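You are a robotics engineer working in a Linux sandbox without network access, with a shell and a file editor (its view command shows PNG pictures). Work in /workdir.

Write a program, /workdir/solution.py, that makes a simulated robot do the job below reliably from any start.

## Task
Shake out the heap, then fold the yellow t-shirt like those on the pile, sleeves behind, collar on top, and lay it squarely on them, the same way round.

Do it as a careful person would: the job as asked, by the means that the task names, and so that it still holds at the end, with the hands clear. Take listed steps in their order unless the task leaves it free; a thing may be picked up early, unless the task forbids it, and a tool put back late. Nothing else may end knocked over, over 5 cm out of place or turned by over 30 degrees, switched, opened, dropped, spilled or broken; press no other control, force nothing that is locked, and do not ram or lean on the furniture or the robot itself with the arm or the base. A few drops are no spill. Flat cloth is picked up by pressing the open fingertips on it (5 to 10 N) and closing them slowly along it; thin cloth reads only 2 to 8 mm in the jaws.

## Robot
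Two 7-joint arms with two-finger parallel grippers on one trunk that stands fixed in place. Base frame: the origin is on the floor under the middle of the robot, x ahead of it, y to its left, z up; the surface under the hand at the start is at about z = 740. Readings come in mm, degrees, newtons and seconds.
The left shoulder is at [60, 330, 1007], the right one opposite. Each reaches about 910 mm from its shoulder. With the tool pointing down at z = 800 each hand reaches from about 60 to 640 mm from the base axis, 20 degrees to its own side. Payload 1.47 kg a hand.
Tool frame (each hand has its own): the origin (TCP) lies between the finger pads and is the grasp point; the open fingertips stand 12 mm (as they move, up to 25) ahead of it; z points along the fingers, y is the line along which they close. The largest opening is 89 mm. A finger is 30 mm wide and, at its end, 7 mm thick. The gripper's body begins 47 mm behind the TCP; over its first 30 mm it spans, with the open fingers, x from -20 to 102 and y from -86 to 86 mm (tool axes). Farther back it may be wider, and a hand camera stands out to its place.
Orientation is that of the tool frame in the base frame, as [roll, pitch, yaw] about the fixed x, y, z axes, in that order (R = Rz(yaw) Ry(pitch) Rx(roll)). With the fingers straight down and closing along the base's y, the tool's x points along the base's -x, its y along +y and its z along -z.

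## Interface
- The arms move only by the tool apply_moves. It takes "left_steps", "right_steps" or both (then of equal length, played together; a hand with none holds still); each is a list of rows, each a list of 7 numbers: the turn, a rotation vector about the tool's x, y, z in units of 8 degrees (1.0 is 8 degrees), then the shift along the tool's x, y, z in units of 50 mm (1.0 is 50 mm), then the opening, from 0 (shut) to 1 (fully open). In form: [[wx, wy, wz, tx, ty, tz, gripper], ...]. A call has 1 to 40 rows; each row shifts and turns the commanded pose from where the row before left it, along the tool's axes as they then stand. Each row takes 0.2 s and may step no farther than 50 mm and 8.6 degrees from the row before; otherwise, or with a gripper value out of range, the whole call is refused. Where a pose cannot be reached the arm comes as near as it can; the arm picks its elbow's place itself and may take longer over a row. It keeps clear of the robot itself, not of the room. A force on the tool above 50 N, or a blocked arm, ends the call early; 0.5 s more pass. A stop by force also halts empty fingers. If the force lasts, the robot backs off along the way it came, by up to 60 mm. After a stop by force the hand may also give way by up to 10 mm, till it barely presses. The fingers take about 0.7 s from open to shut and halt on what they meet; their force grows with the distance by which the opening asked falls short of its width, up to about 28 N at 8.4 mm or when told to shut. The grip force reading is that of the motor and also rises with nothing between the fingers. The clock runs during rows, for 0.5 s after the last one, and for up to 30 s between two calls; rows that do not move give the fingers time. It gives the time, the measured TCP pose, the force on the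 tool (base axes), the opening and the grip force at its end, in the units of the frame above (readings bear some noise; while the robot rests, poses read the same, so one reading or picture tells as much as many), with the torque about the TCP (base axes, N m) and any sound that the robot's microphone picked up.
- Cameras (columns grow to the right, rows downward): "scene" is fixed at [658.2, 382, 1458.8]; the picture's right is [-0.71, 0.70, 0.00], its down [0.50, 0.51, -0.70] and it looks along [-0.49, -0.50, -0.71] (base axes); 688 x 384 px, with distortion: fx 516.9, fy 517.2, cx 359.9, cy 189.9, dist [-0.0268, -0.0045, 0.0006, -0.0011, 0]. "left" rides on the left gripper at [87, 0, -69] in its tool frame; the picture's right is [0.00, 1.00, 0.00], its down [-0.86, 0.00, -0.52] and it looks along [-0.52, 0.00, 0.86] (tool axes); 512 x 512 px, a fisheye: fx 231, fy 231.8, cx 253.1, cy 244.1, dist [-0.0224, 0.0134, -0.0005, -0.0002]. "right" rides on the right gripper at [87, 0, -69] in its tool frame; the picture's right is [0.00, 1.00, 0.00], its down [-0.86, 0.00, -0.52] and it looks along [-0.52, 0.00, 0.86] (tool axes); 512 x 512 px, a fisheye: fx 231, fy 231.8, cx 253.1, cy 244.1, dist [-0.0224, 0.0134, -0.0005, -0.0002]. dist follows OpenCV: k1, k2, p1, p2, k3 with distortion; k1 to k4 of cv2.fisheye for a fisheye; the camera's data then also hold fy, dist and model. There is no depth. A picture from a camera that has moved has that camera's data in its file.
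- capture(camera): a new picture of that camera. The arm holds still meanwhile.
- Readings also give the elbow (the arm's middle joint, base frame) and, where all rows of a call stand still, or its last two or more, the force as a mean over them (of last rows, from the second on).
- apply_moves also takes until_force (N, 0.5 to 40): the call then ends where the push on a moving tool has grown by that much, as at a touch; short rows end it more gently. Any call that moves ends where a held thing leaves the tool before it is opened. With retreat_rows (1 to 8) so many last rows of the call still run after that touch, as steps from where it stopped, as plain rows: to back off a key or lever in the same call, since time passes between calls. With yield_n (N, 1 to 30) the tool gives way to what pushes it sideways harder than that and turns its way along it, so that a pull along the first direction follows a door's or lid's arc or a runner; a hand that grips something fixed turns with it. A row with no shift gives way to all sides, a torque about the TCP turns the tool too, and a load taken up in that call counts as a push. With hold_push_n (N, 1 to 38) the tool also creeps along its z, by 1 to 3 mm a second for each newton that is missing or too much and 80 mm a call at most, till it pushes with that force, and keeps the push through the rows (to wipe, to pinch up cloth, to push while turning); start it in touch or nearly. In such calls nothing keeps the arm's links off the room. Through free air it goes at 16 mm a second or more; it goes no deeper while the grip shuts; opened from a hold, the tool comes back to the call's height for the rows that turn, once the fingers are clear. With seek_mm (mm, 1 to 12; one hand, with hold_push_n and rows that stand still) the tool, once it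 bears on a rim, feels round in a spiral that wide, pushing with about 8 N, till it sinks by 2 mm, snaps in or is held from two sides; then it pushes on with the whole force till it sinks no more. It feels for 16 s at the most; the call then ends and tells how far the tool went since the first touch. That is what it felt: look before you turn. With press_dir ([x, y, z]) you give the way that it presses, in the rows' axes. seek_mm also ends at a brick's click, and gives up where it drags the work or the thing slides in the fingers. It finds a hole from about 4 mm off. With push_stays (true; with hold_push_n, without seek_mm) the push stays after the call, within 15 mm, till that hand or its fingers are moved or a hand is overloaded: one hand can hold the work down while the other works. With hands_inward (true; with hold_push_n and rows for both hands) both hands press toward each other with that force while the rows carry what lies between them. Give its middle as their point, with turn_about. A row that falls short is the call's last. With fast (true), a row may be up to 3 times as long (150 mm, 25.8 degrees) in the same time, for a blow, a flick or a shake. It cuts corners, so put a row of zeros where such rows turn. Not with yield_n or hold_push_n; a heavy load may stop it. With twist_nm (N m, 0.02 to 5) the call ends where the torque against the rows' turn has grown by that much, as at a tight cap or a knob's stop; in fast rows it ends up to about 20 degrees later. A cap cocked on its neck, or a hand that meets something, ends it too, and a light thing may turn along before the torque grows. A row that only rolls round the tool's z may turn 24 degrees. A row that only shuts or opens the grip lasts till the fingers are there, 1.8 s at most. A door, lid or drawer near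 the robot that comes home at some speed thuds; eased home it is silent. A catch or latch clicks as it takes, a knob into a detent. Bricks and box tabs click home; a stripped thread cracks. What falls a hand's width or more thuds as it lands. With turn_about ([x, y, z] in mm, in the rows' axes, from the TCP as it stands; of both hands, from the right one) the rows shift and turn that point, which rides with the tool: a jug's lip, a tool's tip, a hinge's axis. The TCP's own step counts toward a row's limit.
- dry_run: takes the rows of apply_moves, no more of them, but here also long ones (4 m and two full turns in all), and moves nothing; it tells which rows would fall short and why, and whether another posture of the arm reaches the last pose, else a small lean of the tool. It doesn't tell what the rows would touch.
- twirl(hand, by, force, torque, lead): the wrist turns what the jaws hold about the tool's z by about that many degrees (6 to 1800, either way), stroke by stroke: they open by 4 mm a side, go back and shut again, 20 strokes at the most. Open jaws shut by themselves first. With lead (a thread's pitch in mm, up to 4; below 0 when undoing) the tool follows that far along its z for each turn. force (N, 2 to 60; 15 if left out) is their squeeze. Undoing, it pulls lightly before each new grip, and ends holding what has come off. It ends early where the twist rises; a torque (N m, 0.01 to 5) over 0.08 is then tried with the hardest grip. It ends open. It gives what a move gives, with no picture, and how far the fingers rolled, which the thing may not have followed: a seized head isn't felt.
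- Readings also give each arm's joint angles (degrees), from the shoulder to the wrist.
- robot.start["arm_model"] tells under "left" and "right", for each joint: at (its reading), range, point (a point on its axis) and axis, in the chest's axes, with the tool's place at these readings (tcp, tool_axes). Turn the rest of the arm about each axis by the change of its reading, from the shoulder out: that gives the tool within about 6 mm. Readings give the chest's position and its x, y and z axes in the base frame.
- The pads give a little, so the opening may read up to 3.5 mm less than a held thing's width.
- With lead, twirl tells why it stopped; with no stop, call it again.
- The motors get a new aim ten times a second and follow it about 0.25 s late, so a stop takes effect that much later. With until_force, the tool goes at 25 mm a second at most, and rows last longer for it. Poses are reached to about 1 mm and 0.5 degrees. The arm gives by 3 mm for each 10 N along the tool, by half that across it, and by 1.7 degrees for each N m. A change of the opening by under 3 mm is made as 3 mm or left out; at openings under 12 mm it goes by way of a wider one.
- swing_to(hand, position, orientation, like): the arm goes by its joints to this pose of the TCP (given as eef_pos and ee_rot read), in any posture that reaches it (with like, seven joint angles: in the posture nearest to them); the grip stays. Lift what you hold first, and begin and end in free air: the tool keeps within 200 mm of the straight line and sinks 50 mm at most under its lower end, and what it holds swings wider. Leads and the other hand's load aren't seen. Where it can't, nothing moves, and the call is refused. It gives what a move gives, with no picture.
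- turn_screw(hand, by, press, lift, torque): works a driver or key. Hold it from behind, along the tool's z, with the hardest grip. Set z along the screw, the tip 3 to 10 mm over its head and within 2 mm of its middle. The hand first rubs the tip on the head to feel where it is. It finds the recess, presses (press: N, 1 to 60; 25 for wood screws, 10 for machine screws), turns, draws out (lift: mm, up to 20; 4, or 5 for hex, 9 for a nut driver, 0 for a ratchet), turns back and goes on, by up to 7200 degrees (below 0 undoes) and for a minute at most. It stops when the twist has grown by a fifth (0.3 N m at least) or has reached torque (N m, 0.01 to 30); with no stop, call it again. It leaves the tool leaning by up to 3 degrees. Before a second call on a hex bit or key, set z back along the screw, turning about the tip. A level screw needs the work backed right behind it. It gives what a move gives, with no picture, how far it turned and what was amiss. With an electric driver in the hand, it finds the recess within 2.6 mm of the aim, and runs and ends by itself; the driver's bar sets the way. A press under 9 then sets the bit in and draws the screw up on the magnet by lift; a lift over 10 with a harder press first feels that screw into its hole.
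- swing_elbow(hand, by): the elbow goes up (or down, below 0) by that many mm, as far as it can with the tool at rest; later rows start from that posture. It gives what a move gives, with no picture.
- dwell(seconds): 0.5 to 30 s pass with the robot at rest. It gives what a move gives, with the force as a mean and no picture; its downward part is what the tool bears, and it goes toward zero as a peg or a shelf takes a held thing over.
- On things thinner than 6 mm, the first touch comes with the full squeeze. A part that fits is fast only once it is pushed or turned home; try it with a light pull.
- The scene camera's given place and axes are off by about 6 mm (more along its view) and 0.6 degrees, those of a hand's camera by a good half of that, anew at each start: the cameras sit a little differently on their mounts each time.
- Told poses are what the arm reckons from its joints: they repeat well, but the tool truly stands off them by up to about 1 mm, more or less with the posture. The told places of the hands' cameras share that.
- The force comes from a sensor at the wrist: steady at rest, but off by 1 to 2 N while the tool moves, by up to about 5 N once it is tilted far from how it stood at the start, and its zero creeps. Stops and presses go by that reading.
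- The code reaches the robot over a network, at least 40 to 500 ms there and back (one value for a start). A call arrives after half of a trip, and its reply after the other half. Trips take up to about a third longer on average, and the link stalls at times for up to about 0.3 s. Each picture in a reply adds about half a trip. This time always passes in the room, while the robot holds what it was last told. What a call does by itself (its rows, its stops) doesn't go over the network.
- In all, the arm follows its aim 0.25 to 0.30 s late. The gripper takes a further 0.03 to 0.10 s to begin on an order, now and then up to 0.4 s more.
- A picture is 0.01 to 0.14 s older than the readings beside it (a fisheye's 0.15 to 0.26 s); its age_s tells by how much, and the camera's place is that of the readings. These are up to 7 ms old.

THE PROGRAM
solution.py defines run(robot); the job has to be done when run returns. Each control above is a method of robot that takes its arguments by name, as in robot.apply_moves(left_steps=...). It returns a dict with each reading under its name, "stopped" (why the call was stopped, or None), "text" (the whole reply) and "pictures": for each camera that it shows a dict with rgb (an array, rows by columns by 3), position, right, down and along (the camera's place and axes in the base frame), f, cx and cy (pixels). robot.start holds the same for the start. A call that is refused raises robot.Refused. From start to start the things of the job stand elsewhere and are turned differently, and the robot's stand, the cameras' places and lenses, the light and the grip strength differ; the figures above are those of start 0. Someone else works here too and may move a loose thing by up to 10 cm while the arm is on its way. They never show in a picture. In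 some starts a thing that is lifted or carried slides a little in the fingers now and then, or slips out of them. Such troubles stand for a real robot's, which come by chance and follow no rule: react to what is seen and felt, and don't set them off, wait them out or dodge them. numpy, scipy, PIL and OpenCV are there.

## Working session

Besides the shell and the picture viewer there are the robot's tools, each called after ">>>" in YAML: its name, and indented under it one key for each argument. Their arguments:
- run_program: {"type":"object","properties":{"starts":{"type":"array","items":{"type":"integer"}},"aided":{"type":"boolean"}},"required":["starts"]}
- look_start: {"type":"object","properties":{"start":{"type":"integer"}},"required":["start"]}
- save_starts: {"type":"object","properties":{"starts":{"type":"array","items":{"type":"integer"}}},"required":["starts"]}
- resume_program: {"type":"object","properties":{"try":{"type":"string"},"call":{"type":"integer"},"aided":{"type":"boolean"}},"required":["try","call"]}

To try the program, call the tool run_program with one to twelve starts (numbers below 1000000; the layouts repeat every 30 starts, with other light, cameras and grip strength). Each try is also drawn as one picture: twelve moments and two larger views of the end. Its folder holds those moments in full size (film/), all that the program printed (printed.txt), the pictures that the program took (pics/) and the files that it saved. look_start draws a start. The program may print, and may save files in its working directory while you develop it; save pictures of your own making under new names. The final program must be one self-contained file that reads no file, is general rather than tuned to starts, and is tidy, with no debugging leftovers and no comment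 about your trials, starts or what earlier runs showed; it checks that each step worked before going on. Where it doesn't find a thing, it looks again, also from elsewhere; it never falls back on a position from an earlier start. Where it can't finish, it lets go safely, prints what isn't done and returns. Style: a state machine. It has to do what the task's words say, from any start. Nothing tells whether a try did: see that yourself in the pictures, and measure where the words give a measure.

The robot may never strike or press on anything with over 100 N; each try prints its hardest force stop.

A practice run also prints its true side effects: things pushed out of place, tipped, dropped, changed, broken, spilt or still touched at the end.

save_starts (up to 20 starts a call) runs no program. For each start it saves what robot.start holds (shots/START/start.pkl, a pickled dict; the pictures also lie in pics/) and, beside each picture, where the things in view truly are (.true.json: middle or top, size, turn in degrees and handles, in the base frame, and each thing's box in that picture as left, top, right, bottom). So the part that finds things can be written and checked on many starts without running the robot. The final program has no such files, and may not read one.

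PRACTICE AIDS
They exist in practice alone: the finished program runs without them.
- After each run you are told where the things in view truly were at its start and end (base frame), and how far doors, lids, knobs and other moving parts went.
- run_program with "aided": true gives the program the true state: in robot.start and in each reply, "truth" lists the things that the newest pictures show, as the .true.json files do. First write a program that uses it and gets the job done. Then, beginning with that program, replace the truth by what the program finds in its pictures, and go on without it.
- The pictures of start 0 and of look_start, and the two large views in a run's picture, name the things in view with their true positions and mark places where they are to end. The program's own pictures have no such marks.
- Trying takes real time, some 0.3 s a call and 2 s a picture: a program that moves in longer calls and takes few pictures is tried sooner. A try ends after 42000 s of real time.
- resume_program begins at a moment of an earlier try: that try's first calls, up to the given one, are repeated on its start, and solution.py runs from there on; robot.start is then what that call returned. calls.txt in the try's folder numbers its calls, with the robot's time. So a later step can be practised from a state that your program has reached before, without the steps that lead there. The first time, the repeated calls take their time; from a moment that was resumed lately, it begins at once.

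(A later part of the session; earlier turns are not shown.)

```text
79 ap15 t=203.9 l[480,304,1157] F[0,-2,0] g2.9|r[481,-103,1156] F[0,2,0] g2.9 m[250,105,82] stopped in row 7 (left hand): the force on the tool changed by as much as was asked; the commanded pose now li 
80 ap1 t=205.6 l[480,299,1160] F[0,-1,0] g2.9|r[479,-99,1160] F[0,1,0] g2.9 m[277,113,83]  
81 ap26 t=211.5 l[258,298,786] F[0,-2,1] g2.9|r[256,-101,787] F[0,1,0] g2.9 m[275,110,8]  
82 ap2 t=213.9 l[258,298,787] F[0,0,1] g32.0|r[256,-101,787] F[0,0,0] g32.0 m[275,108,8]  
== survey
83 ap5 t=215.6 l[370,129,1150] F[0,0,0] g32.0|r[420,-200,1125] F[0,0,0] g32.0 m[215,69,18]  
time limit

start 3: the program ran to its end; ended at 216 s after 78 calls; force stops 0; side effects: none; picture: runs/009_start3/film.png
truly, at the start (base frame, mm): yellow t-shirt middle [396.0, 76.0, 772.0], its own corners (two of the hem, then the upper outer ends) [[317.0, 72.0, 741.0], [389.0, 80.0, 741.0], [445.0, -22.0, 741.0], [341.0, 153.0, 741.0]], the middle of its top edge [480.0, 54.0, 745.0], 21% lying open; folded green t-shirt middle [401.0, -233.0, 771.0], turned -99.0 degrees; folded blue t-shirt middle [411.0, -236.0, 750.0], turned -102.0 degrees; bamboo tray middle [373.0, 487.0, 751.0], turned -90.0 degrees; stone caddy middle [625.0, 357.0, 751.0], turned -90.0 degrees
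truly, at the end (base frame, mm): yellow t-shirt middle [316.0, 138.0, 750.0], its own corners (two of the hem, then the upper outer ends) [[323.0, -45.0, 742.0], [341.0, -96.0, 745.0], [483.0, 165.0, 755.0], [370.0, 254.0, 741.0]], the middle of its top edge [300.0, 319.0, 744.0], 53% lying open; folded green t-shirt middle [401.0, -233.0, 771.0], turned -99.0 degrees; folded blue t-shirt middle [411.0, -236.0, 750.0], turned -102.0 degrees; red towel middle [629.0, -296.0, 765.0], its own corners [[577.0, -316.0, 744.0], [630.0, -410.0, 743.0], [625.0, -278.0, 816.0], [676.0, -129.0, 741.0]], 20% lying open
truly, parts that move: brown starter box lid flap turns from 90 (shut) to 0 (open) degrees: 0 at the start, 0 to 0 on the way, 0 at the end
0,0,0] g2.5 m[181,127,29]  
57 ap20 t=151.8 l[484,325,1156] F[0,-2,0] g2.5|r[481,-74,1157] F[0,3,0] g2.5 m[204,108,75] stopped in row 11 (left hand): the force on the tool changed by as much as was asked; the commanded pose now l 
58 ap1 t=152.8 l[480,320,1160] F[0,-2,0] g2.0|r[480,-69,1160] F[0,2,-1] g2.5 m[269,120,80]  
59 ap26 t=158.9 l[259,321,787] F[0,-2,0] g2.5|r[254,-71,787] F[0,2,0] g2.5 m[268,115,8]  
60 ap2 t=160.6 l[259,321,787] F[0,0,0] g31.9|r[254,-71,787] F[0,0,0] g32.5 m[268,118,8]  
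== survey
61 ap5 t=162.6 l[369,131,1150] F[0,0,0] g31.9|r[419,-201,1125] F[-1,0,0] g32.5 m[215,74,18]  
62 sw0 t=163.9 l[370,130,1149] F[0,0,0] g31.9|r[419,-201,1126] F[0,0,0] g32.5   
63 cap left
     T [[225, 321, 749], [519, 268, 742], [530, -78, 748], [345, 48, 757], [309, -85, 750]] 0.74 782.0
   fit 606 area 1107 [288, -112, 349] star False [[5, 0, 10, 10], [0, 0, 0, 9]] folds [([226, 139], 36), ([37, 155], 9)] side None
== shake_out
64 ap1 t=165.8 l[288,105,1150] F[0,0,0] g32.5|r[419,-201,1126] F[0,0,0] g32.5 m[215,89,69]  
65 cap left
     T [[225, 321, 749], [519, 268, 742], [530, -78, 748], [345, 48, 757], [309, -85, 750]] 0.74 782.0
66 ap6 t=168.9 l[251,-68,771] F[0,0,2] g32.5|r[419,-200,1126] F[0,0,0] g32.5 m[140,89,46]  
67 ap8 t=176.9 l[252,-68,770] F[1,1,7] g5.9|r[420,-201,1126] F[0,0,0] g32.5 m[170,89,46]  
68 ap10 t=180.6 l[450,131,1286] F[0,0,0] g5.3|r[420,-201,1126] F[0,0,0] g32.5 m[65,89,48]  
69 ap26 t=187.7 l[400,329,846] F[0,0,0] g5.3|r[381,-22,1036] F[0,0,0] g32.5 m[155,89,28]  
70 cap right
     T [[430, 41, 748], [502, 82, 741], [448, 124, 750], [408, 315, 745], [390, 301, 790]] 0.35 833.0
71 ap5 t=190.1 l[400,329,846] F[0,0,0] g5.3|r[486,32,771] F[0,0,-1] g32.5 m[189,125,68]  
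72 ap8 t=197.6 l[400,329,846] F[0,0,0] g5.3|r[486,34,768] F[0,1,7] g5.3 m[192,176,75]  
73 ap7 t=200.7 l[481,288,1154] F[0,-1,0] g5.3|r[483,-36,1153] F[0,0,-1] g2.5 m[190,131,29]  
74 ap19 t=204.0 l[482,338,1154] F[0,-2,0] g5.9|r[482,-86,1154] F[0,2,-1] g2.5 m[213,108,75] stopped in row 13 (right hand): the force on the tool changed by as much as was asked; the commanded pose now  
75 ap1 t=205.8 l[480,331,1160] F[0,-2,0] g5.6|r[480,-83,1159] F[0,1,-1] g2.5 m[294,119,82]  
76 ap26 t=211.9 l[260,333,788] F[0,-2,0] g5.6|r[255,-86,787] F[0,1,0] g2.5 m[294,112,8]  
77 ap2 t=213.6 l[260,333,788] F[0,-1,0] g31.6|r[255,-86,787] F[0,0,0] g32.5 m[295,112,8]  
== survey
78 ap5 t=216.2 l[370,130,1151] F[0,0,0] g31.6|r[420,-200,1125] F[0,0,0] g32.5 m[215,65,18]  
time limit

start 4: the program ran to its end; ended at 218 s after 86 calls; force stops 0; side effects: kid tee is still touched; picture: runs/009_start4/film.png
truly, at the start (base frame, mm): yellow t-shirt middle [390.0, 58.0, 772.0], its own corners (two of the hem, then the upper outer ends) [[469.0, 62.0, 741.0], [397.0, 54.0, 741.0], [341.0, 156.0, 741.0], [445.0, -19.0, 741.0]], the middle of its top edge [306.0, 80.0, 745.0], 21% lying open; stone caddy middle [625.0, 357.0, 751.0], turned -90.0 degrees; green soap bar middle [578.0, 497.0, 754.0], turned -82.0 degrees; bamboo tray middle [373.0, 487.0, 751.0], turned -90.0 degrees; wooden pot brush middle [663.0, 492.0, 774.0], turned -90.0 degrees; folded green t-shirt middle [388.0, -230.0, 771.0], turned -71.0 degrees; folded blue t-shirt middle [397.0, -220.0, 750.0], turned -74.0 degrees; sink stopper middle [583.0, 587.0, 757.0], turned -90.0 degrees; amber soap bottle middle [668.0, 577.0, 787.0], turned -90.0 degrees; steel pourer middle [728.0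, 437.0, 761.0], turned -90.0 degrees; caddy leaflet middle [877.0, 437.0, 873.0], turned -90.0 degrees
truly, at the end (base frame, mm): yellow t-shirt middle [334.0, 92.0, 749.0], its own corners (two of the hem, then the upper outer ends) [[496.0, -85.0, 751.0], [522.0, 227.0, 742.0], [255.0, 334.0, 760.0], [290.0, -106.0, 741.0]], the middle of its top edge [357.0, 116.0, 746.0], 63% lying open; bamboo tray middle [373.0, 487.0, 751.0], turned -90.0 degrees; folded blue t-shirt middle [397.0, -220.0, 750.0], turned -74.0 degrees; folded green t-shirt middle [388.0, -230.0, 771.0], turned -71.0 degrees; green soap bar middle [578.0, 497.0, 754.0], turned -82.0 degrees; stone caddy middle [625.0, 357.0, 751.0], turned -90.0 degrees; brown starter box lid flap middle [361.0, 719.0, 741.0], turned to 0.0 degrees (shut 90.0, open 0.0); sink stopper middle [583.0, 587.0, 757.0], turned -90.0 degrees; red towel middle [629.0, -296.0, 765.0], its own corners [[577.0, -316.0, 744.0], [630.0, -410.0, 743.0], [625.0, -278.0, 816.0], [676.0, -129.0, 741.0]], 20% lying open; wooden pot brush middle [663.0, 492.0, 774.0], turned -90.0 degrees
truly, parts that move: brown starter box lid flap turns from 90 (shut) to 0 (open) degrees: 0 at the start, 0 to 0 on the way, 0 at the end
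F[0,0,0] g3.2|r[424,8,770] F[0,2,7] g3.2 m[209,162,59]  
65 ap7 t=166.0 l[479,293,1157] F[0,0,0] g3.2|r[482,-46,1156] F[0,0,0] g3.2 m[203,124,29]  
66 ap17 t=168.3 l[479,323,1157] F[0,-2,0] g3.6|r[481,-76,1156] F[0,3,0] g3.2 m[228,109,77] stopped in row 8 (left hand): the force on the tool changed by as much as was asked; the commanded pose now li 
67 ap1 t=169.2 l[480,320,1160] F[0,-1,0] g3.2|r[480,-70,1160] F[0,1,0] g3.2 m[269,122,80]  
68 ap26 t=175.1 l[260,320,787] F[0,-1,0] g3.6|r[255,-71,787] F[0,2,0] g3.2 m[269,116,8]  
69 ap2 t=177.5 l[260,320,787] F[0,0,0] g32.4|r[255,-71,786] F[0,0,0] g32.4 m[269,116,8]  
== survey
70 ap5 t=179.2 l[371,130,1150] F[0,0,0] g32.4|r[420,-200,1125] F[0,0,0] g32.4 m[215,68,18]  
71 sw0 t=180.3 l[371,130,1149] F[0,0,0] g32.4|r[420,-200,1125] F[0,0,0] g32.4   
72 sw0 t=181.4 l[371,130,1149] F[0,0,0] g32.4|r[420,-200,1124] F[0,0,0] g32.4   
73 cap left
     T [[325, 261, 748], [381, 276, 742], [526, 165, 741], [293, -86, 765], [415, -44, 743]] 0.64 788.0
   fit 379 area 980 [486, 17, 53] star False [[5, 0, 0, 0], [9, 5, 1, 0]] folds [([182, 63], 84), ([276, -34], 78)] side None
== shake_out
74 ap1 t=183.0 l[280,112,1149] F[0,0,1] g32.4|r[420,-200,1125] F[0,0,0] g32.4 m[220,96,69]  
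75 cap left
     T [[325, 261, 748], [381, 276, 742], [526, 165, 741], [293, -86, 765], [415, -44, 743]] 0.64 788.0
76 ap6 t=185.5 l[520,162,771] F[0,0,0] g32.4|r[420,-200,1124] F[0,0,0] g32.4 m[219,96,52]  
77 ap8 t=188.8 l[520,161,767] F[-1,0,7] g2.8|r[419,-200,1125] F[0,0,0] g32.4 m[306,96,57]  
78 ap8 t=191.1 l[448,133,1284] F[0,0,-1] g2.8|r[420,-200,1124] F[0,0,0] g32.4 m[227,96,58]  
79 ap26 t=198.1 l[400,330,846] F[0,0,0] g2.8|r[382,-22,1034] F[0,0,0] g32.4 m[155,96,28]  
80 cap right
     T [[444, 94, 742], [413, 156, 742], [398, 331, 820], [526, 28, 741], [527, 215, 742]] 0.36 835.0
81 ap5 t=200.8 l[400,331,846] F[0,0,0] g2.8|r[493,10,771] F[0,0,1] g32.4 m[214,123,67]  
82 ap8 t=206.1 l[400,331,846] F[0,0,0] g2.8|r[493,13,768] F[0,2,7] g3.6 m[218,162,72]  
83 ap7 t=208.4 l[480,298,1156] F[0,0,0] g2.8|r[484,-48,1155] F[0,0,0] g3.2 m[212,125,29]  
84 ap16 t=211.1 l[480,338,1156] F[0,-2,0] g2.8|r[484,-87,1156] F[0,2,0] g3.2 m[235,108,77] stopped in row 10 (left hand): the force on the tool changed by as much as was asked; the commanded pose now l 
85 ap1 t=212.0 l[480,332,1160] F[0,-1,0] g2.8|r[480,-82,1159] F[0,1,-1] g3.2 m[294,117,82]  
86 ap26 t=217.9 l[260,334,786] F[0,-1,0] g2.8|r[256,-85,786] F[0,1,0] g3.2 m[294,113,8]  
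time limit

start 5: the program ran to its end; ended at 217 s after 86 calls; force stops 0; side effects: kid tee is still touched; picture: runs/009_start5/film.png
truly, at the start (base frame, mm): yellow t-shirt middle [396.0, 76.0, 772.0], its own corners (two of the hem, then the upper outer ends) [[317.0, 72.0, 741.0], [389.0, 80.0, 741.0], [445.0, -22.0, 741.0], [341.0, 153.0, 741.0]], the middle of its top edge [480.0, 54.0, 745.0], 21% lying open; stone caddy middle [625.0, 357.0, 751.0], turned -90.0 degrees; folded green t-shirt middle [364.0, -243.0, 771.0], turned -106.0 degrees; green soap bar middle [578.0, 497.0, 754.0], turned -82.0 degrees; bamboo tray middle [373.0, 487.0, 751.0], turned -90.0 degrees; folded blue t-shirt middle [373.0, -242.0, 750.0], turned -109.0 degrees; wooden pot brush middle [663.0, 492.0, 774.0], turned -90.0 degrees; sink stopper middle [583.0, 587.0, 757.0], turned -90.0 degrees; steel pourer middle [728.0, 437.0, 761.0], turned -90.0 degrees; red towel middle [629.0, -296.0, 765.0], its own corners [[577.0, -316.0, 744.0], [630.0, -410.0, 743.0], [625.0, -278.0, 816.0], [676.0, -129.0, 741.0]], 20% lying open; amber soap bottle middle [668.0, 577.0, 787.0], turned -90.0 degrees; caddy leaflet middle [877.0, 437.0, 873.0], turned -90.0 degrees
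truly, at the end (base frame, mm): yellow t-shirt middle [428.0, 232.0, 762.0], its own corners (two of the hem, then the upper outer ends) [[454.0, 87.0, 741.0], [436.0, 56.0, 742.0], [516.0, 265.0, 749.0], [483.0, 274.0, 741.0]], the middle of its top edge [379.0, 333.0, 821.0], 31% lying open; bamboo tray middle [373.0, 487.0, 751.0], turned -90.0 degrees; stone caddy middle [625.0, 357.0, 751.0], turned -90.0 degrees; green soap bar middle [578.0, 497.0, 754.0], turned -82.0 degrees; folded blue t-shirt middle [373.0, -242.0, 750.0], turned -109.0 degrees; folded green t-shirt middle [364.0, -243.0, 771.0], turned -106.0 degrees; wooden pot brush middle [663.0, 492.0, 774.0], turned -90.0 degrees; sink stopper middle [583.0, 587.0, 757.0], turned -90.0 degrees; red towel middle [629.0, -296.0, 765.0], its own corners [[577.0, -316.0, 744.0], [630.0, -410.0, 743.0], [625.0, -278.0, 816.0], [676.0, -129.0, 741.0]], 20% lying open; amber soap bottle middle [668.0, 577.0, 787.0], turned -90.0 degrees; brown starter box lid flap middle [361.0, 719.0, 741.0], turned to 0.0 degrees (shut 90.0, open 0.0)
truly, parts that move: brown starter box lid flap turns from 90 (shut) to 0 (open) degrees: 0 at the start, 0 to 0 on the way, 0 at the end
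99,72]  
64 cap left
     T [[458, -45, 742], [362, -75, 753], [449, 209, 751], [603, 197, 741], [383, 304, 745]] 0.62 773.0
65 ap6 t=149.9 l[509,-50,767] F[0,-1,4] g33.2|r[420,-200,1124] F[0,0,0] g32.3 m[98,99,67]  
66 ap8 t=157.7 l[508,-50,767] F[-1,0,8] g6.7|r[420,-200,1125] F[0,0,0] g32.3 m[134,99,81]  
67 ap9 t=160.2 l[448,132,1286] F[0,0,0] g3.1|r[420,-200,1124] F[0,0,0] g32.3 m[71,99,58]  
68 ap26 t=166.4 l[400,331,846] F[0,0,0] g3.1|r[380,-21,1034] F[0,0,0] g32.3 m[154,99,28]  
69 cap right
     T [[364, 329, 792], [413, 229, 741], [412, 58, 741], [547, 84, 757], [506, 15, 759]] 0.31 839.0
70 ap5 t=168.2 l[400,331,846] F[0,0,0] g3.1|r[516,26,772] F[0,0,2] g32.3 m[208,124,69]  
71 ap8 t=175.4 l[400,331,846] F[0,0,0] g3.1|r[517,28,771] F[0,0,7] g6.1 m[212,166,79]  
72 ap7 t=178.2 l[480,294,1156] F[0,-1,0] g3.1|r[481,-46,1153] F[0,0,0] g3.1 m[204,127,29]  
73 ap17 t=180.8 l[480,331,1156] F[0,-2,0] g3.1|r[481,-84,1154] F[0,1,0] g3.1 m[228,108,77] stopped in row 10 (right hand): the force on the tool changed by as much as was asked; the commanded pose now  
74 ap1 t=182.3 l[480,328,1159] F[0,-2,0] g3.1|r[479,-77,1160] F[0,1,0] g3.1 m[284,118,81]  
75 ap26 t=188.2 l[260,331,786] F[0,-2,0] g3.1|r[254,-79,788] F[0,1,1] g3.1 m[284,114,8]  
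76 ap2 t=189.6 l[260,331,786] F[0,0,0] g32.3|r[254,-79,788] F[0,0,0] g31.9 m[285,115,8]  
== survey
77 ap5 t=192.0 l[370,132,1149] F[0,0,0] g32.3|r[419,-199,1126] F[0,0,0] g31.9 m[215,72,18]  
78 cap left
     T [[232, 309, 742], [391, 228, 742], [412, -19, 749], [412, 61, 742], [236, -79, 771]] 0.47 785.0
   fit 374 area 689 [448, 159, 112] star False [[10, 5, 0, 0], [0, 0, 5, 0]] folds [([313, -201], 98), ([95, 141], 117)] side -1
== shake_out
79 ap1 t=194.1 l[282,109,1148] F[0,0,0] g32.3|r[419,-200,1126] F[0,-1,0] g31.9 m[217,89,70]  
80 cap left
     T [[232, 309, 742], [391, 228, 742], [412, -19, 749], [412, 61, 742], [236, -79, 771]] 0.47 785.0
81 ap6 t=196.2 l[257,-92,769] F[0,1,8] g32.8|r[419,-200,1126] F[0,0,0] g31.9 m[125,89,50]  
82 ap8 t=204.0 l[258,-91,770] F[1,0,7] g6.7|r[419,-200,1126] F[0,0,0] g31.9 m[152,89,52]  
83 ap10 t=207.4 l[449,130,1286] F[0,0,0] g4.0|r[419,-200,1126] F[0,0,0] g31.9 m[80,89,53]  
84 ap26 t=214.3 l[398,330,847] F[0,0,0] g4.0|r[381,-22,1036] F[0,-1,0] g31.9 m[155,89,28]  
85 cap right
     T [[454, 86, 742], [436, 56, 742], [516, 265, 749], [483, 274, 741], [379, 333, 821]] 0.31 850.0
86 ap5 t=216.9 l[398,330,847] F[0,0,0] g4.0|r[491,46,771] F[0,0,1] g31.9 m[178,127,69]  
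time limit

start 6: the program ran to its end; ended at 216 s after 77 calls; force stops 0; side effects: kid tee is still touched; picture: runs/009_start6/film.png
truly, at the start (base frame, mm): yellow t-shirt middle [396.0, 76.0, 772.0], its own corners (two of the hem, then the upper outer ends) [[317.0, 72.0, 741.0], [389.0, 80.0, 741.0], [445.0, -22.0, 741.0], [341.0, 153.0, 741.0]], the middle of its top edge [480.0, 54.0, 745.0], 21% lying open; folded green t-shirt middle [401.0, -277.0, 771.0], turned -102.0 degrees; folded blue t-shirt middle [411.0, -278.0, 750.0], turned -105.0 degrees; red towel middle [630.0, -296.0, 765.0], its own corners [[577.0, -316.0, 744.0], [630.0, -410.0, 743.0], [625.0, -278.0, 816.0], [676.0, -128.0, 741.0]], 20% lying open; bamboo tray middle [373.0, 487.0, 751.0], turned -90.0 degrees; stone caddy middle [624.0, 357.0, 751.0], turned -90.0 degrees
truly, at the end (base frame, mm): yellow t-shirt middle [442.0, 146.0, 767.0], its own corners (two of the hem, then the upper outer ends) [[403.0, 330.0, 826.0], [504.0, 146.0, 742.0], [479.0, 150.0, 741.0], [519.0, 69.0, 762.0]], the middle of its top edge [378.0, 117.0, 742.0], 24% lying open; bamboo tray middle [373.0, 487.0, 751.0], turned -90.0 degrees; stone caddy middle [624.0, 357.0, 751.0], turned -90.0 degrees; green soap bar middle [578.0, 497.0, 754.0], turned -82.0 degrees; wooden pot brush middle [663.0, 492.0, 774.0], turned -90.0 degrees; sink stopper middle [583.0, 587.0, 757.0], turned -90.0 degrees; steel pourer middle [728.0, 437.0, 761.0], turned -90.0 degrees; folded green t-shirt middle [401.0, -277.0, 771.0], turned -102.0 degrees; amber soap bottle middle [668.0, 577.0, 787.0], turned -90.0 degrees; folded blue t-shirt middle [411.0, -278.0, 750.0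], turned -105.0 degrees; brown starter box lid flap middle [361.0, 719.0, 741.0], turned to 0.0 degrees (shut 90.0, open 0.0)
truly, parts that move: brown starter box lid flap turns from 90 (shut) to 0 (open) degrees: 0 at the start, 0 to 0 on the way, 0 at the end
49]] 0.67 773.0
   fit 534 area 1030 [227, -136, 343] star False [[1, 9, 10, 10], [0, 0, 0, 7]] folds [([242, 132], 39), ([21, 113], 2)] side None
== shake_out
56 ap7 t=154.2 l[491,-103,772] F[0,0,0] g32.4|r[420,-200,1126] F[0,0,1] g32.4 m[52,89,58]  
57 ap8 t=157.0 l[491,-104,767] F[-1,0,6] g2.4|r[420,-200,1126] F[0,0,0] g32.4 m[88,89,57]  
58 ap9 t=160.4 l[447,133,1284] F[0,0,0] g2.0|r[420,-200,1126] F[0,0,1] g32.4 m[17,89,58]  
59 ap26 t=167.5 l[398,332,845] F[0,0,0] g2.0|r[381,-21,1037] F[0,0,1] g32.4 m[155,89,28]  
60 cap right
     T [[512, 140, 741], [553, 61, 761], [395, 331, 819], [428, 51, 741], [435, 182, 743]] 0.31 831.0
61 ap5 t=169.8 l[399,330,845] F[0,0,0] g2.0|r[452,15,774] F[0,0,2] g32.4 m[202,122,64]  
62 ap8 t=177.4 l[398,330,845] F[-1,0,0] g2.0|r[453,16,773] F[1,1,7] g6.0 m[204,169,65]  
63 ap7 t=179.6 l[478,280,1154] F[0,0,-1] g2.0|r[479,-53,1155] F[0,0,-1] g5.2 m[200,124,29]  
64 ap18 t=182.2 l[478,313,1154] F[0,-2,0] g2.4|r[479,-86,1156] F[0,2,0] g5.6 m[223,106,79] stopped in row 9 (left hand): the force on the tool changed by as much as was asked; the commanded pose now li 
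65 ap1 t=184.0 l[479,306,1160] F[0,-1,-1] g2.4|r[479,-83,1159] F[0,1,0] g5.2 m[269,118,82]  
66 ap26 t=190.1 l[259,306,787] F[0,-1,0] g2.4|r[255,-84,786] F[0,1,1] g5.2 m[267,112,7]  
67 ap2 t=191.7 l[260,307,787] F[0,0,0] g32.4|r[255,-85,787] F[1,0,1] g32.4 m[267,111,7]  
== survey
68 ap5 t=193.8 l[370,130,1150] F[0,0,0] g32.4|r[419,-200,1125] F[1,0,1] g32.4 m[215,64,18]  
69 sw0 t=195.1 l[370,130,1150] F[0,0,0] g32.4|r[419,-200,1125] F[0,0,1] g32.4   
70 sw0 t=196.3 l[370,130,1150] F[0,0,0] g32.4|r[420,-200,1125] F[0,0,0] g32.4   
71 cap left
     T [[526, -107, 745], [537, 202, 751], [249, 294, 752], [294, -118, 741], [292, 88, 742]] 0.72 773.0
   fit 622 area 1108 [117, 48, 269] star True [[0, 0, 0, 10], [2, 5, 10, 10]] folds [([94, 189], 108), ([146, 199], 151)] side None
== shake_out
72 ap2 t=198.2 l[281,60,1149] F[0,1,0] g32.4|r[420,-200,1125] F[0,1,0] g32.4 m[179,99,72]  
73 cap left
     T [[526, -107, 745], [537, 202, 751], [249, 294, 752], [294, -118, 741], [292, 88, 742]] 0.72 773.0
74 ap7 t=201.3 l[515,-98,771] F[0,0,0] g32.4|r[420,-200,1125] F[0,0,1] g32.4 m[49,99,69]  
75 ap8 t=204.7 l[516,-99,767] F[-1,1,7] g2.4|r[420,-200,1125] F[0,0,1] g32.4 m[107,99,74]  
76 ap9 t=208.2 l[450,130,1286] F[0,0,0] g2.4|r[420,-200,1125] F[0,0,0] g32.4 m[30,99,58]  
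77 ap26 t=215.4 l[399,330,847] F[0,0,0] g2.4|r[382,-21,1035] F[0,0,1] g32.4 m[156,99,28]  
time limit

start 7: the program ran to its end; ended at 217 s after 91 calls; force stops 0; side effects: kid tee is still touched; picture: runs/009_start7/film.png
truly, at the start (base frame, mm): yellow t-shirt middle [396.0, 76.0, 772.0], its own corners (two of the hem, then the upper outer ends) [[317.0, 72.0, 741.0], [389.0, 80.0, 741.0], [445.0, -22.0, 741.0], [341.0, 153.0, 741.0]], the middle of its top edge [480.0, 54.0, 745.0], 21% lying open; folded green t-shirt middle [339.0, -279.0, 771.0], turned -82.0 degrees; folded blue t-shirt middle [350.0, -268.0, 750.0], turned -84.0 degrees; red towel middle [629.0, -296.0, 765.0], its own corners [[577.0, -316.0, 744.0], [630.0, -410.0, 743.0], [625.0, -278.0, 816.0], [676.0, -129.0, 741.0]], 20% lying open; bamboo tray middle [373.0, 487.0, 751.0], turned -90.0 degrees; stone caddy middle [625.0, 357.0, 751.0], turned -90.0 degrees
truly, at the end (base frame, mm): yellow t-shirt middle [444.0, 141.0, 762.0], its own corners (two of the hem, then the upper outer ends) [[524.0, 214.0, 754.0], [418.0, 338.0, 813.0], [475.0, 109.0, 746.0], [524.0, 71.0, 746.0]], the middle of its top edge [387.0, 66.0, 749.0], 36% lying open; bamboo tray middle [373.0, 487.0, 751.0], turned -90.0 degrees; stone caddy middle [625.0, 357.0, 751.0], turned -90.0 degrees; green soap bar middle [578.0, 497.0, 754.0], turned -82.0 degrees; folded blue t-shirt middle [350.0, -268.0, 750.0], turned -84.0 degrees; folded green t-shirt middle [339.0, -279.0, 771.0], turned -82.0 degrees; wooden pot brush middle [663.0, 492.0, 774.0], turned -90.0 degrees; sink stopper middle [583.0, 587.0, 757.0], turned -90.0 degrees; red towel middle [629.0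, -296.0, 765.0], its own corners [[577.0, -316.0, 744.0], [630.0, -410.0, 743.0], [625.0, -278.0, 816.0], [676.0, -129.0, 741.0]], 20% lying open; amber soap bottle middle [668.0, 577.0, 787.0], turned -90.0 degrees; brown starter box lid flap middle [361.0, 719.0, 741.0], turned to 0.0 degrees (shut 90.0, open 0.0)
truly, parts that move: brown starter box lid flap turns from 90 (shut) to 0 (open) degrees: 0 at the start, 0 to 0 on the way, 0 at the end
, 763], [412, 126, 746]] 0.38 788.0
69 ap6 t=163.1 l[257,-14,774] F[0,0,6] g32.0|r[421,-202,1124] F[0,0,0] g31.7 m[170,89,37]  
70 ap8 t=167.9 l[257,-15,773] F[0,0,8] g2.0|r[420,-201,1124] F[0,0,0] g31.7 m[199,89,37]  
71 ap9 t=170.4 l[451,128,1285] F[0,-1,-1] g2.0|r[421,-202,1124] F[1,0,0] g31.7 m[99,89,38]  
72 ap26 t=176.6 l[399,331,847] F[1,0,0] g2.0|r[380,-21,1034] F[0,0,0] g31.7 m[155,89,28]  
73 cap right
     T [[355, 265, 742], [502, 234, 741], [452, 91, 745], [391, 169, 768], [468, 175, 746]] 0.23 828.0
74 ap5 t=178.3 l[399,331,847] F[1,0,-1] g2.0|r[456,108,771] F[1,0,3] g31.7 m[110,131,70]  
75 ap8 t=181.6 l[399,331,847] F[1,-1,-1] g2.0|r[456,110,770] F[0,1,7] g3.3 m[114,209,78]  
76 ap8 t=184.7 l[482,233,1156] F[1,0,-1] g2.0|r[479,-8,1155] F[0,0,0] g2.6 m[109,144,29]  
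77 ap27 t=186.4 l[481,249,1155] F[0,-2,0] g2.0|r[479,-25,1155] F[1,2,0] g2.6 m[132,106,70] stopped in row 6 (left hand): the force on the tool changed by as much as was asked; the commanded pose now li 
78 ap1 t=188.0 l[480,244,1160] F[0,-1,-1] g2.0|r[479,-22,1160] F[0,1,-1] g2.6 m[144,141,71]  
79 ap26 t=194.0 l[257,242,789] F[1,-1,-1] g2.0|r[255,-22,787] F[0,1,0] g2.6 m[139,127,7]  
80 ap2 t=195.4 l[258,243,789] F[0,0,0] g32.0|r[256,-21,787] F[0,0,0] g32.0 m[139,133,8]  
== survey
81 ap5 t=197.8 l[370,130,1150] F[1,0,0] g32.0|r[419,-200,1124] F[0,0,0] g32.0 m[132,72,18]  
82 sw0 t=198.9 l[370,129,1150] F[1,0,-1] g32.0|r[420,-200,1124] F[0,0,0] g32.0   
83 cap left
     T [[414, 249, 745], [471, 96, 749], [271, -46, 772], [357, 247, 747], [389, 90, 742]] 0.47 795.0
   fit 407 area 700 [656, 100, 88] star False [[0, 0, 6, 9], [0, 0, 2, 9]] folds [([3, 230], 76), ([-63, 230], 30)] side None
== shake_out
84 ap1 t=200.3 l[282,120,1150] F[0,0,-1] g32.0|r[420,-200,1124] F[1,-1,0] g32.0 m[227,98,70]  
85 cap left
     T [[414, 249, 745], [471, 96, 749], [271, -46, 772], [357, 247, 747], [389, 90, 742]] 0.47 795.0
86 ap6 t=202.6 l[477,68,772] F[1,0,0] g32.0|r[420,-200,1124] F[0,0,0] g32.0 m[177,98,53]  
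87 ap8 t=205.6 l[478,67,767] F[0,0,7] g2.6|r[420,-199,1125] F[0,0,0] g32.0 m[214,98,58]  
88 ap8 t=207.9 l[450,131,1287] F[0,0,0] g2.6|r[420,-199,1125] F[0,-1,0] g32.0 m[166,98,58]  
89 ap26 t=214.9 l[398,331,847] F[1,0,-1] g2.6|r[380,-21,1036] F[0,0,0] g32.0 m[155,98,28]  
90 cap right
     T [[524, 214, 754], [418, 338, 813], [475, 109, 748], [521, 72, 745], [387, 66, 748]] 0.36 833.0
91 ap5 t=216.7 l[398,331,847] F[1,0,-1] g2.6|r[456,14,773] F[0,-1,2] g32.0 m[202,121,65]  
time limit

start 8: the program ran to its end; ended at 216 s after 89 calls; force stops 0; side effects: kid tee is still touched; picture: runs/009_start8/film.png
truly, at the start (base frame, mm): yellow t-shirt middle [396.0, 76.0, 772.0], its own corners (two of the hem, then the upper outer ends) [[317.0, 72.0, 741.0], [389.0, 80.0, 741.0], [445.0, -22.0, 741.0], [341.0, 153.0, 741.0]], the middle of its top edge [480.0, 54.0, 745.0], 21% lying open; stone caddy middle [625.0, 357.0, 751.0], turned -90.0 degrees; bamboo tray middle [373.0, 487.0, 751.0], turned -90.0 degrees; folded green t-shirt middle [352.0, -363.0, 771.0], turned -99.0 degrees; folded blue t-shirt middle [362.0, -366.0, 750.0], turned -102.0 degrees; green soap bar middle [578.0, 497.0, 754.0], turned -82.0 degrees; red towel middle [629.0, -296.0, 765.0], its own corners [[577.0, -316.0, 744.0], [630.0, -410.0, 743.0], [625.0, -278.0, 816.0], [676.0, -129.0, 741.0]], 20% lying open
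truly, at the end (base frame, mm): yellow t-shirt middle [304.0, 79.0, 753.0], its own corners (two of the hem, then the upper outer ends) [[410.0, 222.0, 742.0], [235.0, 303.0, 759.0], [388.0, 40.0, 748.0], [430.0, -42.0, 745.0]], the middle of its top edge [255.0, -122.0, 766.0], 46% lying open; bamboo tray middle [373.0, 487.0, 751.0], turned -90.0 degrees; folded blue t-shirt middle [362.0, -366.0, 750.0], turned -102.0 degrees; folded green t-shirt middle [352.0, -363.0, 771.0], turned -99.0 degrees; green soap bar middle [578.0, 497.0, 754.0], turned -82.0 degrees; stone caddy middle [625.0, 357.0, 751.0], turned -90.0 degrees; red towel middle [629.0, -296.0, 765.0], its own corners [[577.0, -316.0, 744.0], [630.0, -410.0, 743.0], [625.0, -278.0, 816.0], [676.0, -129.0, 741.0]], 20% lying open; brown starter box lid flap middle [361.0, 719.0, 741.0], turned to 0.0 degrees (shut 90.0, open 0.0); sink stopper middle [583.0, 587.0, 757.0], turned -90.0 degrees; wooden pot brush middle [663.0, 492.0, 774.0], turned -90.0 degrees
truly, parts that move: brown starter box lid flap turns from 90 (shut) to 0 (open) degrees: 0 at the start, 0 to 0 on the way, 0 at the end
8]  
67 ap8 t=164.1 l[470,244,1275] F[0,0,-1] g3.0|r[502,-18,1240] F[1,0,-1] g3.3 m[125,137,36]  
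68 cap scene
     T [[517, -25, 1184], [506, -46, 959], [431, 198, 808], [468, 253, 1243], [399, 236, 1030]] 0.17 1262.0
69 ap17 t=169.3 l[393,236,1012] F[0,0,0] g2.2|r[429,-26,979] F[1,0,-1] g3.3 m[125,119,29]  
70 ap17 t=173.4 l[430,210,776] F[1,-1,0] g2.2|r[360,-55,776] F[0,0,-1] g3.3 m[100,115,12]  
71 cap scene
     T [[326, -65, 747], [503, -40, 743], [597, 232, 741], [416, 219, 749], [375, 259, 742]] 0.6 785.0
72 ap4 t=175.6 l[461,210,784] F[0,-1,0] g18.1|r[390,-56,784] F[0,0,-1] g17.8 m[112,123,43]  
== survey
73 ap8 t=178.4 l[371,128,1148] F[0,0,0] g31.8|r[422,-197,1122] F[1,0,-1] g33.3 m[112,110,40]  
74 sw0 t=179.6 l[370,130,1149] F[0,0,0] g31.8|r[422,-197,1122] F[1,0,0] g33.3   
75 sw0 t=180.8 l[370,130,1149] F[0,0,0] g31.8|r[420,-200,1124] F[1,0,0] g33.3   
76 cap left
     T [[322, -62, 750], [503, -41, 743], [597, 232, 741], [443, 222, 750], [393, 259, 742]] 0.59 783.0
   fit 425 area 887 [350, 341, 184] star False [[0, 0, 0, 0], [8, 9, 9, 0]] folds [([38, 97], 13), ([227, 148], 42)] side -1
== shake_out
77 ap1 t=182.3 l[341,127,1149] F[0,0,0] g31.8|r[420,-200,1124] F[1,0,-1] g33.3 m[219,98,71]  
78 cap left
     T [[322, -62, 750], [503, -41, 743], [597, 232, 741], [443, 222, 750], [393, 259, 742]] 0.59 783.0
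79 ap6 t=185.2 l[531,-24,771] F[0,0,0] g31.8|r[420,-200,1124] F[1,0,-1] g33.3 m[121,98,67]  
80 ap8 t=188.1 l[532,-24,767] F[-1,0,6] g3.3|r[420,-200,1125] F[1,0,-1] g33.3 m[163,98,81]  
81 ap9 t=190.7 l[450,131,1285] F[1,0,0] g3.3|r[420,-199,1124] F[1,0,-1] g33.3 m[104,98,58]  
82 ap26 t=197.0 l[398,331,847] F[0,0,0] g3.3|r[380,-20,1035] F[1,0,0] g33.3 m[156,98,28]  
83 cap right
     T [[431, 158, 774], [372, 319, 814], [566, 180, 741], [422, 134, 741], [554, -10, 749]] 0.35 838.0
84 ap5 t=199.5 l[399,331,847] F[0,0,0] g3.3|r[549,-2,771] F[1,0,0] g31.8 m[234,123,69]  
85 ap8 t=203.5 l[399,331,847] F[0,0,0] g3.3|r[550,1,768] F[1,1,6] g3.7 m[250,157,78]  
86 ap8 t=206.6 l[481,290,1155] F[0,-1,0] g3.3|r[481,-89,1156] F[1,0,-1] g3.7 m[241,114,29]  
87 ap13 t=209.1 l[481,323,1156] F[0,-2,0] g3.3|r[481,-123,1156] F[1,2,-1] g3.3 m[267,105,82] stopped in row 9 (left hand): the force on the tool changed by as much as was asked; the commanded pose now li 
88 ap1 t=210.2 l[480,318,1160] F[0,-1,0] g3.3|r[479,-118,1159] F[1,1,-1] g3.3 m[316,110,83]  
89 ap26 t=216.2 l[260,318,786] F[0,-1,0] g3.3|r[256,-120,787] F[1,1,0] g3.3 m[316,105,8]  
time limit

start 9: the program ran to its end; ended at 216 s after 84 calls; force stops 0; side effects: none; picture: runs/009_start9/film.png
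truly, at the start (base frame, mm): yellow t-shirt middle [390.0, 58.0, 772.0], its own corners (two of the hem, then the upper outer ends) [[469.0, 63.0, 741.0], [397.0, 54.0, 741.0], [341.0, 156.0, 741.0], [445.0, -19.0, 741.0]], the middle of its top edge [306.0, 80.0, 745.0], 21% lying open; stone caddy middle [624.0, 357.0, 751.0], turned -90.0 degrees; folded green t-shirt middle [385.0, -245.0, 771.0], turned -77.0 degrees; green soap bar middle [578.0, 497.0, 754.0], turned -82.0 degrees; bamboo tray middle [373.0, 487.0, 751.0], turned -90.0 degrees; folded blue t-shirt middle [396.0, -233.0, 750.0], turned -80.0 degrees; wooden pot brush middle [663.0, 492.0, 774.0], turned -90.0 degrees; steel pourer middle [728.0, 437.0, 761.0], turned -90.0 degrees; sink stopper middle [583.0, 587.0, 757.0], turned -90.0 degrees; amber soap bottle middle [668.0, 577.0, 787.0], turned -90.0 degrees; red towel middle [630.0, -296.0, 765.0], its own corners [[577.0, -316.0, 744.0], [630.0, -410.0, 743.0], [625.0, -278.0, 816.0], [676.0, -128.0, 741.0]], 20% lying open
truly, at the end (base frame, mm): yellow t-shirt middle [301.0, 136.0, 751.0], its own corners (two of the hem, then the upper outer ends) [[361.0, -45.0, 745.0], [344.0, -38.0, 742.0], [260.0, 134.0, 757.0], [429.0, 181.0, 741.0]], the middle of its top edge [285.0, 278.0, 772.0], 50% lying open; folded green t-shirt middle [386.0, -248.0, 771.0], turned -77.0 degrees; folded blue t-shirt middle [397.0, -236.0, 750.0], turned -80.0 degrees; red towel middle [630.0, -296.0, 765.0], its own corners [[577.0, -316.0, 744.0], [630.0, -410.0, 743.0], [625.0, -278.0, 816.0], [676.0, -128.0, 741.0]], 20% lying open
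truly, parts that move: brown starter box lid flap turns from 90 (shut) to 0 (open) degrees: 0 at the start, 0 to 0 on the way, 0 at the end
hand): the force on the tool changed by as much as was asked; the commanded pose now  
62 ap1 t=158.0 l[480,341,1160] F[0,-1,0] g3.3|r[481,-92,1160] F[0,1,0] g1.9 m[312,114,82]  
63 ap26 t=163.9 l[258,344,787] F[0,-2,0] g3.3|r[254,-93,787] F[0,2,0] g1.9 m[312,111,8]  
64 ap2 t=166.1 l[258,344,787] F[0,0,1] g31.8|r[254,-92,787] F[0,0,0] g31.8 m[314,111,8]  
== survey
65 ap5 t=168.5 l[370,132,1150] F[0,0,0] g31.8|r[420,-200,1126] F[0,0,0] g31.8 m[215,69,18]  
66 sw0 t=169.6 l[370,131,1150] F[0,0,0] g31.8|r[420,-200,1126] F[0,0,0] g31.8   
67 cap left
     T [[478, 245, 742], [251, 327, 750], [341, 68, 742], [492, 13, 745], [301, -59, 742]] 0.66 772.0
   fit 415 area 983 [505, -2, 52] star True [[0, 0, 5, 4], [8, 7, 1, 0]] folds [([84, 162], 147), ([280, -5], 78)] side -1
== shake_out
68 ap1 t=171.6 l[282,115,1150] F[0,0,0] g31.8|r[420,-200,1126] F[0,0,0] g31.8 m[225,91,70]  
69 cap left
     T [[478, 245, 742], [251, 327, 750], [341, 68, 742], [492, 13, 745], [301, -59, 742]] 0.66 772.0
70 ap6 t=174.1 l[256,-84,772] F[0,0,1] g31.8|r[420,-200,1126] F[0,0,0] g31.8 m[130,91,48]  
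71 ap8 t=177.3 l[259,-85,768] F[0,2,8] g3.0|r[420,-200,1126] F[0,0,0] g31.8 m[158,91,50]  
72 ap10 t=180.7 l[445,131,1286] F[0,0,0] g2.2|r[420,-200,1126] F[0,0,0] g31.8 m[62,91,51]  
73 ap26 t=187.8 l[398,330,846] F[0,0,0] g2.2|r[381,-22,1035] F[0,0,0] g31.8 m[155,91,28]  
74 cap right
     T [[504, 83, 748], [426, 75, 747], [421, 209, 788], [533, 249, 748], [399, 315, 795]] 0.35 840.0
75 ap5 t=189.8 l[398,330,846] F[0,0,1] g2.2|r[464,22,770] F[0,0,0] g31.8 m[194,123,66]  
76 ap8 t=197.0 l[398,331,846] F[0,0,0] g2.2|r[466,24,768] F[0,1,6] g6.7 m[198,170,69]  
77 ap7 t=199.8 l[477,290,1156] F[0,0,0] g2.2|r[480,-36,1155] F[0,0,0] g3.3 m[194,128,29]  
78 ap18 t=202.8 l[478,336,1156] F[0,-2,0] g3.0|r[479,-81,1156] F[0,3,0] g3.3 m[218,108,76] stopped in row 11 (right hand): the force on the tool changed by as much as was asked; the commanded pose now  
79 ap1 t=203.6 l[480,329,1160] F[0,-1,0] g3.0|r[480,-79,1159] F[0,1,0] g3.3 m[287,119,81]  
80 ap26 t=209.6 l[258,330,787] F[0,-1,0] g3.0|r[256,-80,787] F[0,2,0] g3.3 m[287,113,8]  
81 ap2 t=211.0 l[258,330,787] F[0,0,0] g31.4|r[256,-80,787] F[0,0,0] g32.6 m[287,113,8]  
== survey
82 ap5 t=213.4 l[370,130,1150] F[0,0,0] g31.4|r[420,-201,1125] F[0,0,0] g32.6 m[215,67,18]  
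83 sw0 t=214.4 l[370,130,1149] F[0,0,0] g31.4|r[419,-200,1125] F[0,0,0] g32.6   
84 sw0 t=216.2 l[370,130,1149] F[0,0,0] g31.4|r[420,-200,1125] F[0,0,0] g32.6   
time limit

start 10: the program ran to its end; ended at 216 s after 75 calls; force stops 0; side effects: kid tee is still touched; picture: runs/009_start10/film.png
truly, at the start (base frame, mm): yellow t-shirt middle [390.0, 58.0, 772.0], its own corners (two of the hem, then the upper outer ends) [[469.0, 63.0, 741.0], [397.0, 54.0, 741.0], [341.0, 156.0, 741.0], [445.0, -19.0, 741.0]], the middle of its top edge [306.0, 80.0, 745.0], 21% lying open; red towel middle [630.0, -296.0, 765.0], its own corners [[577.0, -316.0, 744.0], [630.0, -410.0, 743.0], [625.0, -278.0, 816.0], [676.0, -128.0, 741.0]], 20% lying open; folded green t-shirt middle [361.0, -394.0, 771.0], turned -93.0 degrees; folded blue t-shirt middle [371.0, -393.0, 750.0], turned -95.0 degrees
truly, at the end (base frame, mm): yellow t-shirt middle [476.0, 107.0, 1036.0], its own corners (two of the hem, then the upper outer ends) [[514.0, 16.0, 1002.0], [559.0, 184.0, 1046.0], [425.0, 88.0, 1012.0], [485.0, -11.0, 1119.0]], the middle of its top edge [454.0, 30.0, 1057.0], 21% lying open
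truly, parts that move: brown starter box lid flap turns from 90 (shut) to 0 (open) degrees: 0 at the start, 0 to 0 on the way, 0 at the end
,-198,1122] F[0,0,0] g33.3 m[336,87,77]  
53 ap9 t=144.5 l[448,128,1285] F[1,0,-1] g2.6|r[421,-198,1122] F[0,0,0] g33.3 m[225,87,58]  
54 ap26 t=150.7 l[398,330,846] F[1,0,0] g2.6|r[380,-18,1031] F[0,0,0] g33.3 m[155,86,28]  
55 cap right
     T [[492, 151, 742], [502, 103, 742], [458, 136, 741], [387, 331, 826], [389, 94, 758]] 0.34 838.0
56 ap5 t=152.8 l[398,330,846] F[1,0,0] g2.6|r[502,-4,771] F[0,0,5] g33.3 m[228,123,66]  
57 ap8 t=160.8 l[398,330,846] F[1,0,0] g2.6|r[502,-3,770] F[0,1,7] g5.6 m[235,165,72]  
58 ap7 t=163.8 l[478,280,1155] F[0,0,0] g2.6|r[481,-82,1155] F[0,0,0] g3.6 m[230,119,30]  
59 ap15 t=166.2 l[479,309,1156] F[1,-2,0] g3.3|r[481,-111,1155] F[0,2,0] g3.6 m[253,104,82] stopped in row 8 (left hand): the force on the tool changed by as much as was asked; the commanded pose now li 
60 ap1 t=167.9 l[480,306,1159] F[1,-1,0] g2.6|r[480,-106,1159] F[0,1,-1] g3.6 m[290,113,83]  
61 ap26 t=173.9 l[260,305,787] F[1,0,0] g3.3|r[256,-106,787] F[0,1,0] g3.6 m[288,104,8]  
62 ap2 t=175.4 l[260,305,787] F[0,0,0] g32.0|r[256,-106,786] F[0,0,0] g31.7 m[288,103,8]  
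== survey
63 ap5 t=178.0 l[370,131,1149] F[1,1,0] g32.0|r[420,-200,1125] F[0,0,0] g31.7 m[215,63,18]  
64 sw0 t=180.0 l[370,131,1149] F[0,1,0] g32.0|r[420,-200,1125] F[0,0,0] g31.7   
65 cap left
     T [[471, 76, 747], [347, -165, 742], [416, -125, 749], [260, 307, 758], [402, 130, 742]] 0.5 772.0
   fit 385 area 724 [443, 90, 108] star False [[8, 3, 0, 0], [8, 4, 1, 0]] folds [([327, -309], 102), ([240, 0], 131)] side -1
== shake_out
66 ap2 t=182.6 l[282,41,1149] F[1,0,0] g32.0|r[420,-200,1125] F[0,0,0] g31.7 m[161,97,74]  
67 cap left
     T [[471, 76, 747], [347, -165, 742], [416, -125, 749], [260, 307, 758], [402, 130, 742]] 0.5 772.0
68 ap6 t=185.9 l[247,-106,770] F[1,1,2] g32.0|r[420,-200,1125] F[0,0,0] g31.7 m[106,97,53]  
69 ap8 t=193.5 l[248,-107,769] F[1,0,7] g7.3|r[420,-200,1125] F[0,0,0] g31.7 m[155,97,53]  
70 ap10 t=196.3 l[448,130,1287] F[1,1,0] g4.0|r[420,-200,1125] F[0,0,0] g31.7 m[41,97,55]  
71 ap26 t=202.6 l[399,331,848] F[0,0,0] g4.0|r[379,-20,1034] F[0,0,0] g31.7 m[156,97,28]  
72 cap right
     T [[495, 218, 742], [466, 305, 752], [355, 185, 806], [461, 117, 741], [437, 132, 771]] 0.23 834.0
73 ap5 t=204.8 l[399,331,848] F[1,0,0] g4.0|r[454,136,770] F[0,0,0] g31.7 m[84,132,71]  
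74 ap8 t=212.8 l[398,331,848] F[1,0,0] g4.0|r[455,139,768] F[-1,1,8] g5.3 m[89,216,73]  
75 ap8 t=215.9 l[479,208,1157] F[0,0,0] g4.0|r[481,-6,1154] F[0,0,0] g5.0 m[80,144,29]  
time limit

start 11: the program ran to its end; ended at 218 s after 85 calls; force stops 0; side effects: kid tee is still touched; picture: runs/009_start11/film.png
truly, at the start (base frame, mm): yellow t-shirt middle [396.0, 76.0, 772.0], its own corners (two of the hem, then the upper outer ends) [[317.0, 72.0, 741.0], [389.0, 80.0, 741.0], [445.0, -22.0, 741.0], [341.0, 153.0, 741.0]], the middle of its top edge [480.0, 54.0, 745.0], 21% lying open; folded green t-shirt middle [392.0, -305.0, 771.0], turned -85.0 degrees; folded blue t-shirt middle [404.0, -298.0, 750.0], turned -88.0 degrees; red towel middle [629.0, -296.0, 765.0], its own corners [[577.0, -316.0, 744.0], [630.0, -410.0, 743.0], [625.0, -278.0, 816.0], [676.0, -129.0, 741.0]], 20% lying open; bamboo tray middle [373.0, 487.0, 751.0], turned -90.0 degrees; stone caddy middle [625.0, 357.0, 751.0], turned -90.0 degrees; green soap bar middle [578.0, 497.0, 754.0], turned -82.0 degrees
truly, at the end (base frame, mm): yellow t-shirt middle [320.0, 58.0, 752.0], its own corners (two of the hem, then the upper outer ends) [[355.0, 127.0, 741.0], [233.0, 294.0, 767.0], [503.0, 113.0, 750.0], [301.0, -88.0, 749.0]], the middle of its top edge [393.0, -92.0, 744.0], 54% lying open; bamboo tray middle [373.0, 487.0, 751.0], turned -90.0 degrees; folded blue t-shirt middle [404.0, -298.0, 750.0], turned -88.0 degrees; folded green t-shirt middle [392.0, -305.0, 771.0], turned -85.0 degrees; stone caddy middle [625.0, 357.0, 751.0], turned -90.0 degrees; green soap bar middle [578.0, 497.0, 754.0], turned -82.0 degrees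; red towel middle [629.0, -296.0, 765.0], its own corners [[577.0, -316.0, 744.0], [630.0, -410.0, 743.0], [625.0, -278.0, 816.0], [676.0, -129.0, 741.0]], 20% lying open; brown starter box lid flap middle [361.0, 719.0, 741.0], turned to 0.0 degrees (shut 90.0, open 0.0); sink stopper middle [583.0, 587.0, 757.0], turned -90.0 degrees; wooden pot brush middle [663.0, 492.0, 774.0], turned -90.0 degrees
truly, parts that move: brown starter box lid flap turns from 90 (shut) to 0 (open) degrees: 0 at the start, 0 to 0 on the way, 0 at the end
g2.8|r[500,10,771] F[0,0,6] g2.5 m[221,168,73]  
64 ap7 t=160.6 l[479,276,1156] F[0,0,0] g2.8|r[480,-73,1156] F[0,0,0] g2.5 m[218,120,29]  
65 ap16 t=163.0 l[480,308,1156] F[0,-2,0] g3.1|r[480,-104,1156] F[0,2,0] g2.5 m[240,104,82] stopped in row 9 (right hand): the force on the tool changed by as much as was asked; the commanded pose now l 
66 ap1 t=163.9 l[480,301,1159] F[0,-2,-1] g3.1|r[481,-102,1160] F[0,2,0] g2.5 m[282,114,83]  
67 ap26 t=169.8 l[259,301,786] F[0,-2,0] g3.1|r[256,-102,787] F[0,2,0] g2.5 m[279,106,8]  
68 ap2 t=171.3 l[260,301,787] F[0,0,0] g31.9|r[257,-102,786] F[0,0,0] g31.6 m[279,105,8]  
== survey
69 ap5 t=173.7 l[370,130,1149] F[0,0,0] g31.9|r[421,-200,1125] F[0,0,0] g31.6 m[215,63,18]  
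70 sw0 t=175.6 l[370,130,1149] F[0,0,0] g31.9|r[421,-200,1125] F[0,0,0] g31.6   
71 sw0 t=177.4 l[370,130,1149] F[0,0,0] g31.9|r[420,-200,1124] F[0,0,0] g31.6   
72 cap left
     T [[289, -23, 742], [395, -77, 742], [601, 26, 748], [241, 299, 751], [478, 247, 742]] 0.74 781.0
   fit 546 area 1122 [502, 238, 141] star True [[10, 10, 1, 4], [9, 0, 0, 0]] folds [([264, 44], 64), ([211, 56], 42)] side None
== shake_out
73 ap1 t=178.9 l[291,104,1151] F[0,0,0] g31.9|r[420,-200,1124] F[0,0,0] g31.6 m[215,98,69]  
74 cap left
     T [[289, -23, 742], [395, -77, 742], [601, 26, 748], [241, 299, 751], [478, 247, 742]] 0.74 781.0
75 ap6 t=181.5 l[416,-61,771] F[0,0,0] g31.9|r[420,-200,1124] F[0,0,0] g31.6 m[65,98,59]  
76 ap8 t=188.9 l[417,-62,767] F[-1,1,7] g6.4|r[420,-200,1124] F[0,0,0] g31.6 m[105,98,66]  
77 ap9 t=191.6 l[450,132,1284] F[0,0,-1] g2.5|r[420,-200,1124] F[0,0,0] g31.6 m[32,98,58]  
78 ap26 t=198.5 l[399,331,845] F[0,0,0] g2.5|r[381,-20,1035] F[0,0,0] g31.6 m[155,98,28]  
79 cap right
     T [[377, 103, 754], [375, 328, 819], [537, 105, 788], [397, 88, 741], [525, 121, 749]] 0.31 830.0
80 ap5 t=201.2 l[398,330,845] F[0,0,0] g2.5|r[502,45,772] F[0,0,1] g31.6 m[185,125,69]  
81 ap8 t=205.4 l[398,330,845] F[0,0,0] g2.5|r[502,47,768] F[-1,0,7] g3.1 m[189,174,79]  
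82 ap8 t=208.5 l[480,259,1154] F[0,-1,0] g2.5|r[481,-58,1155] F[0,0,0] g2.8 m[182,122,29]  
83 ap19 t=211.3 l[480,302,1153] F[0,-2,0] g2.5|r[482,-100,1156] F[0,2,0] g3.1 m[206,105,79] stopped in row 11 (left hand): the force on the tool changed by as much as was asked; the commanded pose now l 
84 ap1 t=212.2 l[480,297,1160] F[0,-2,-1] g2.5|r[480,-97,1158] F[0,2,0] g3.1 m[273,114,82]  
85 ap26 t=218.2 l[259,298,788] F[0,-2,0] g2.5|r[255,-98,787] F[1,2,0] g3.1 m[270,111,8]  
time limit
```

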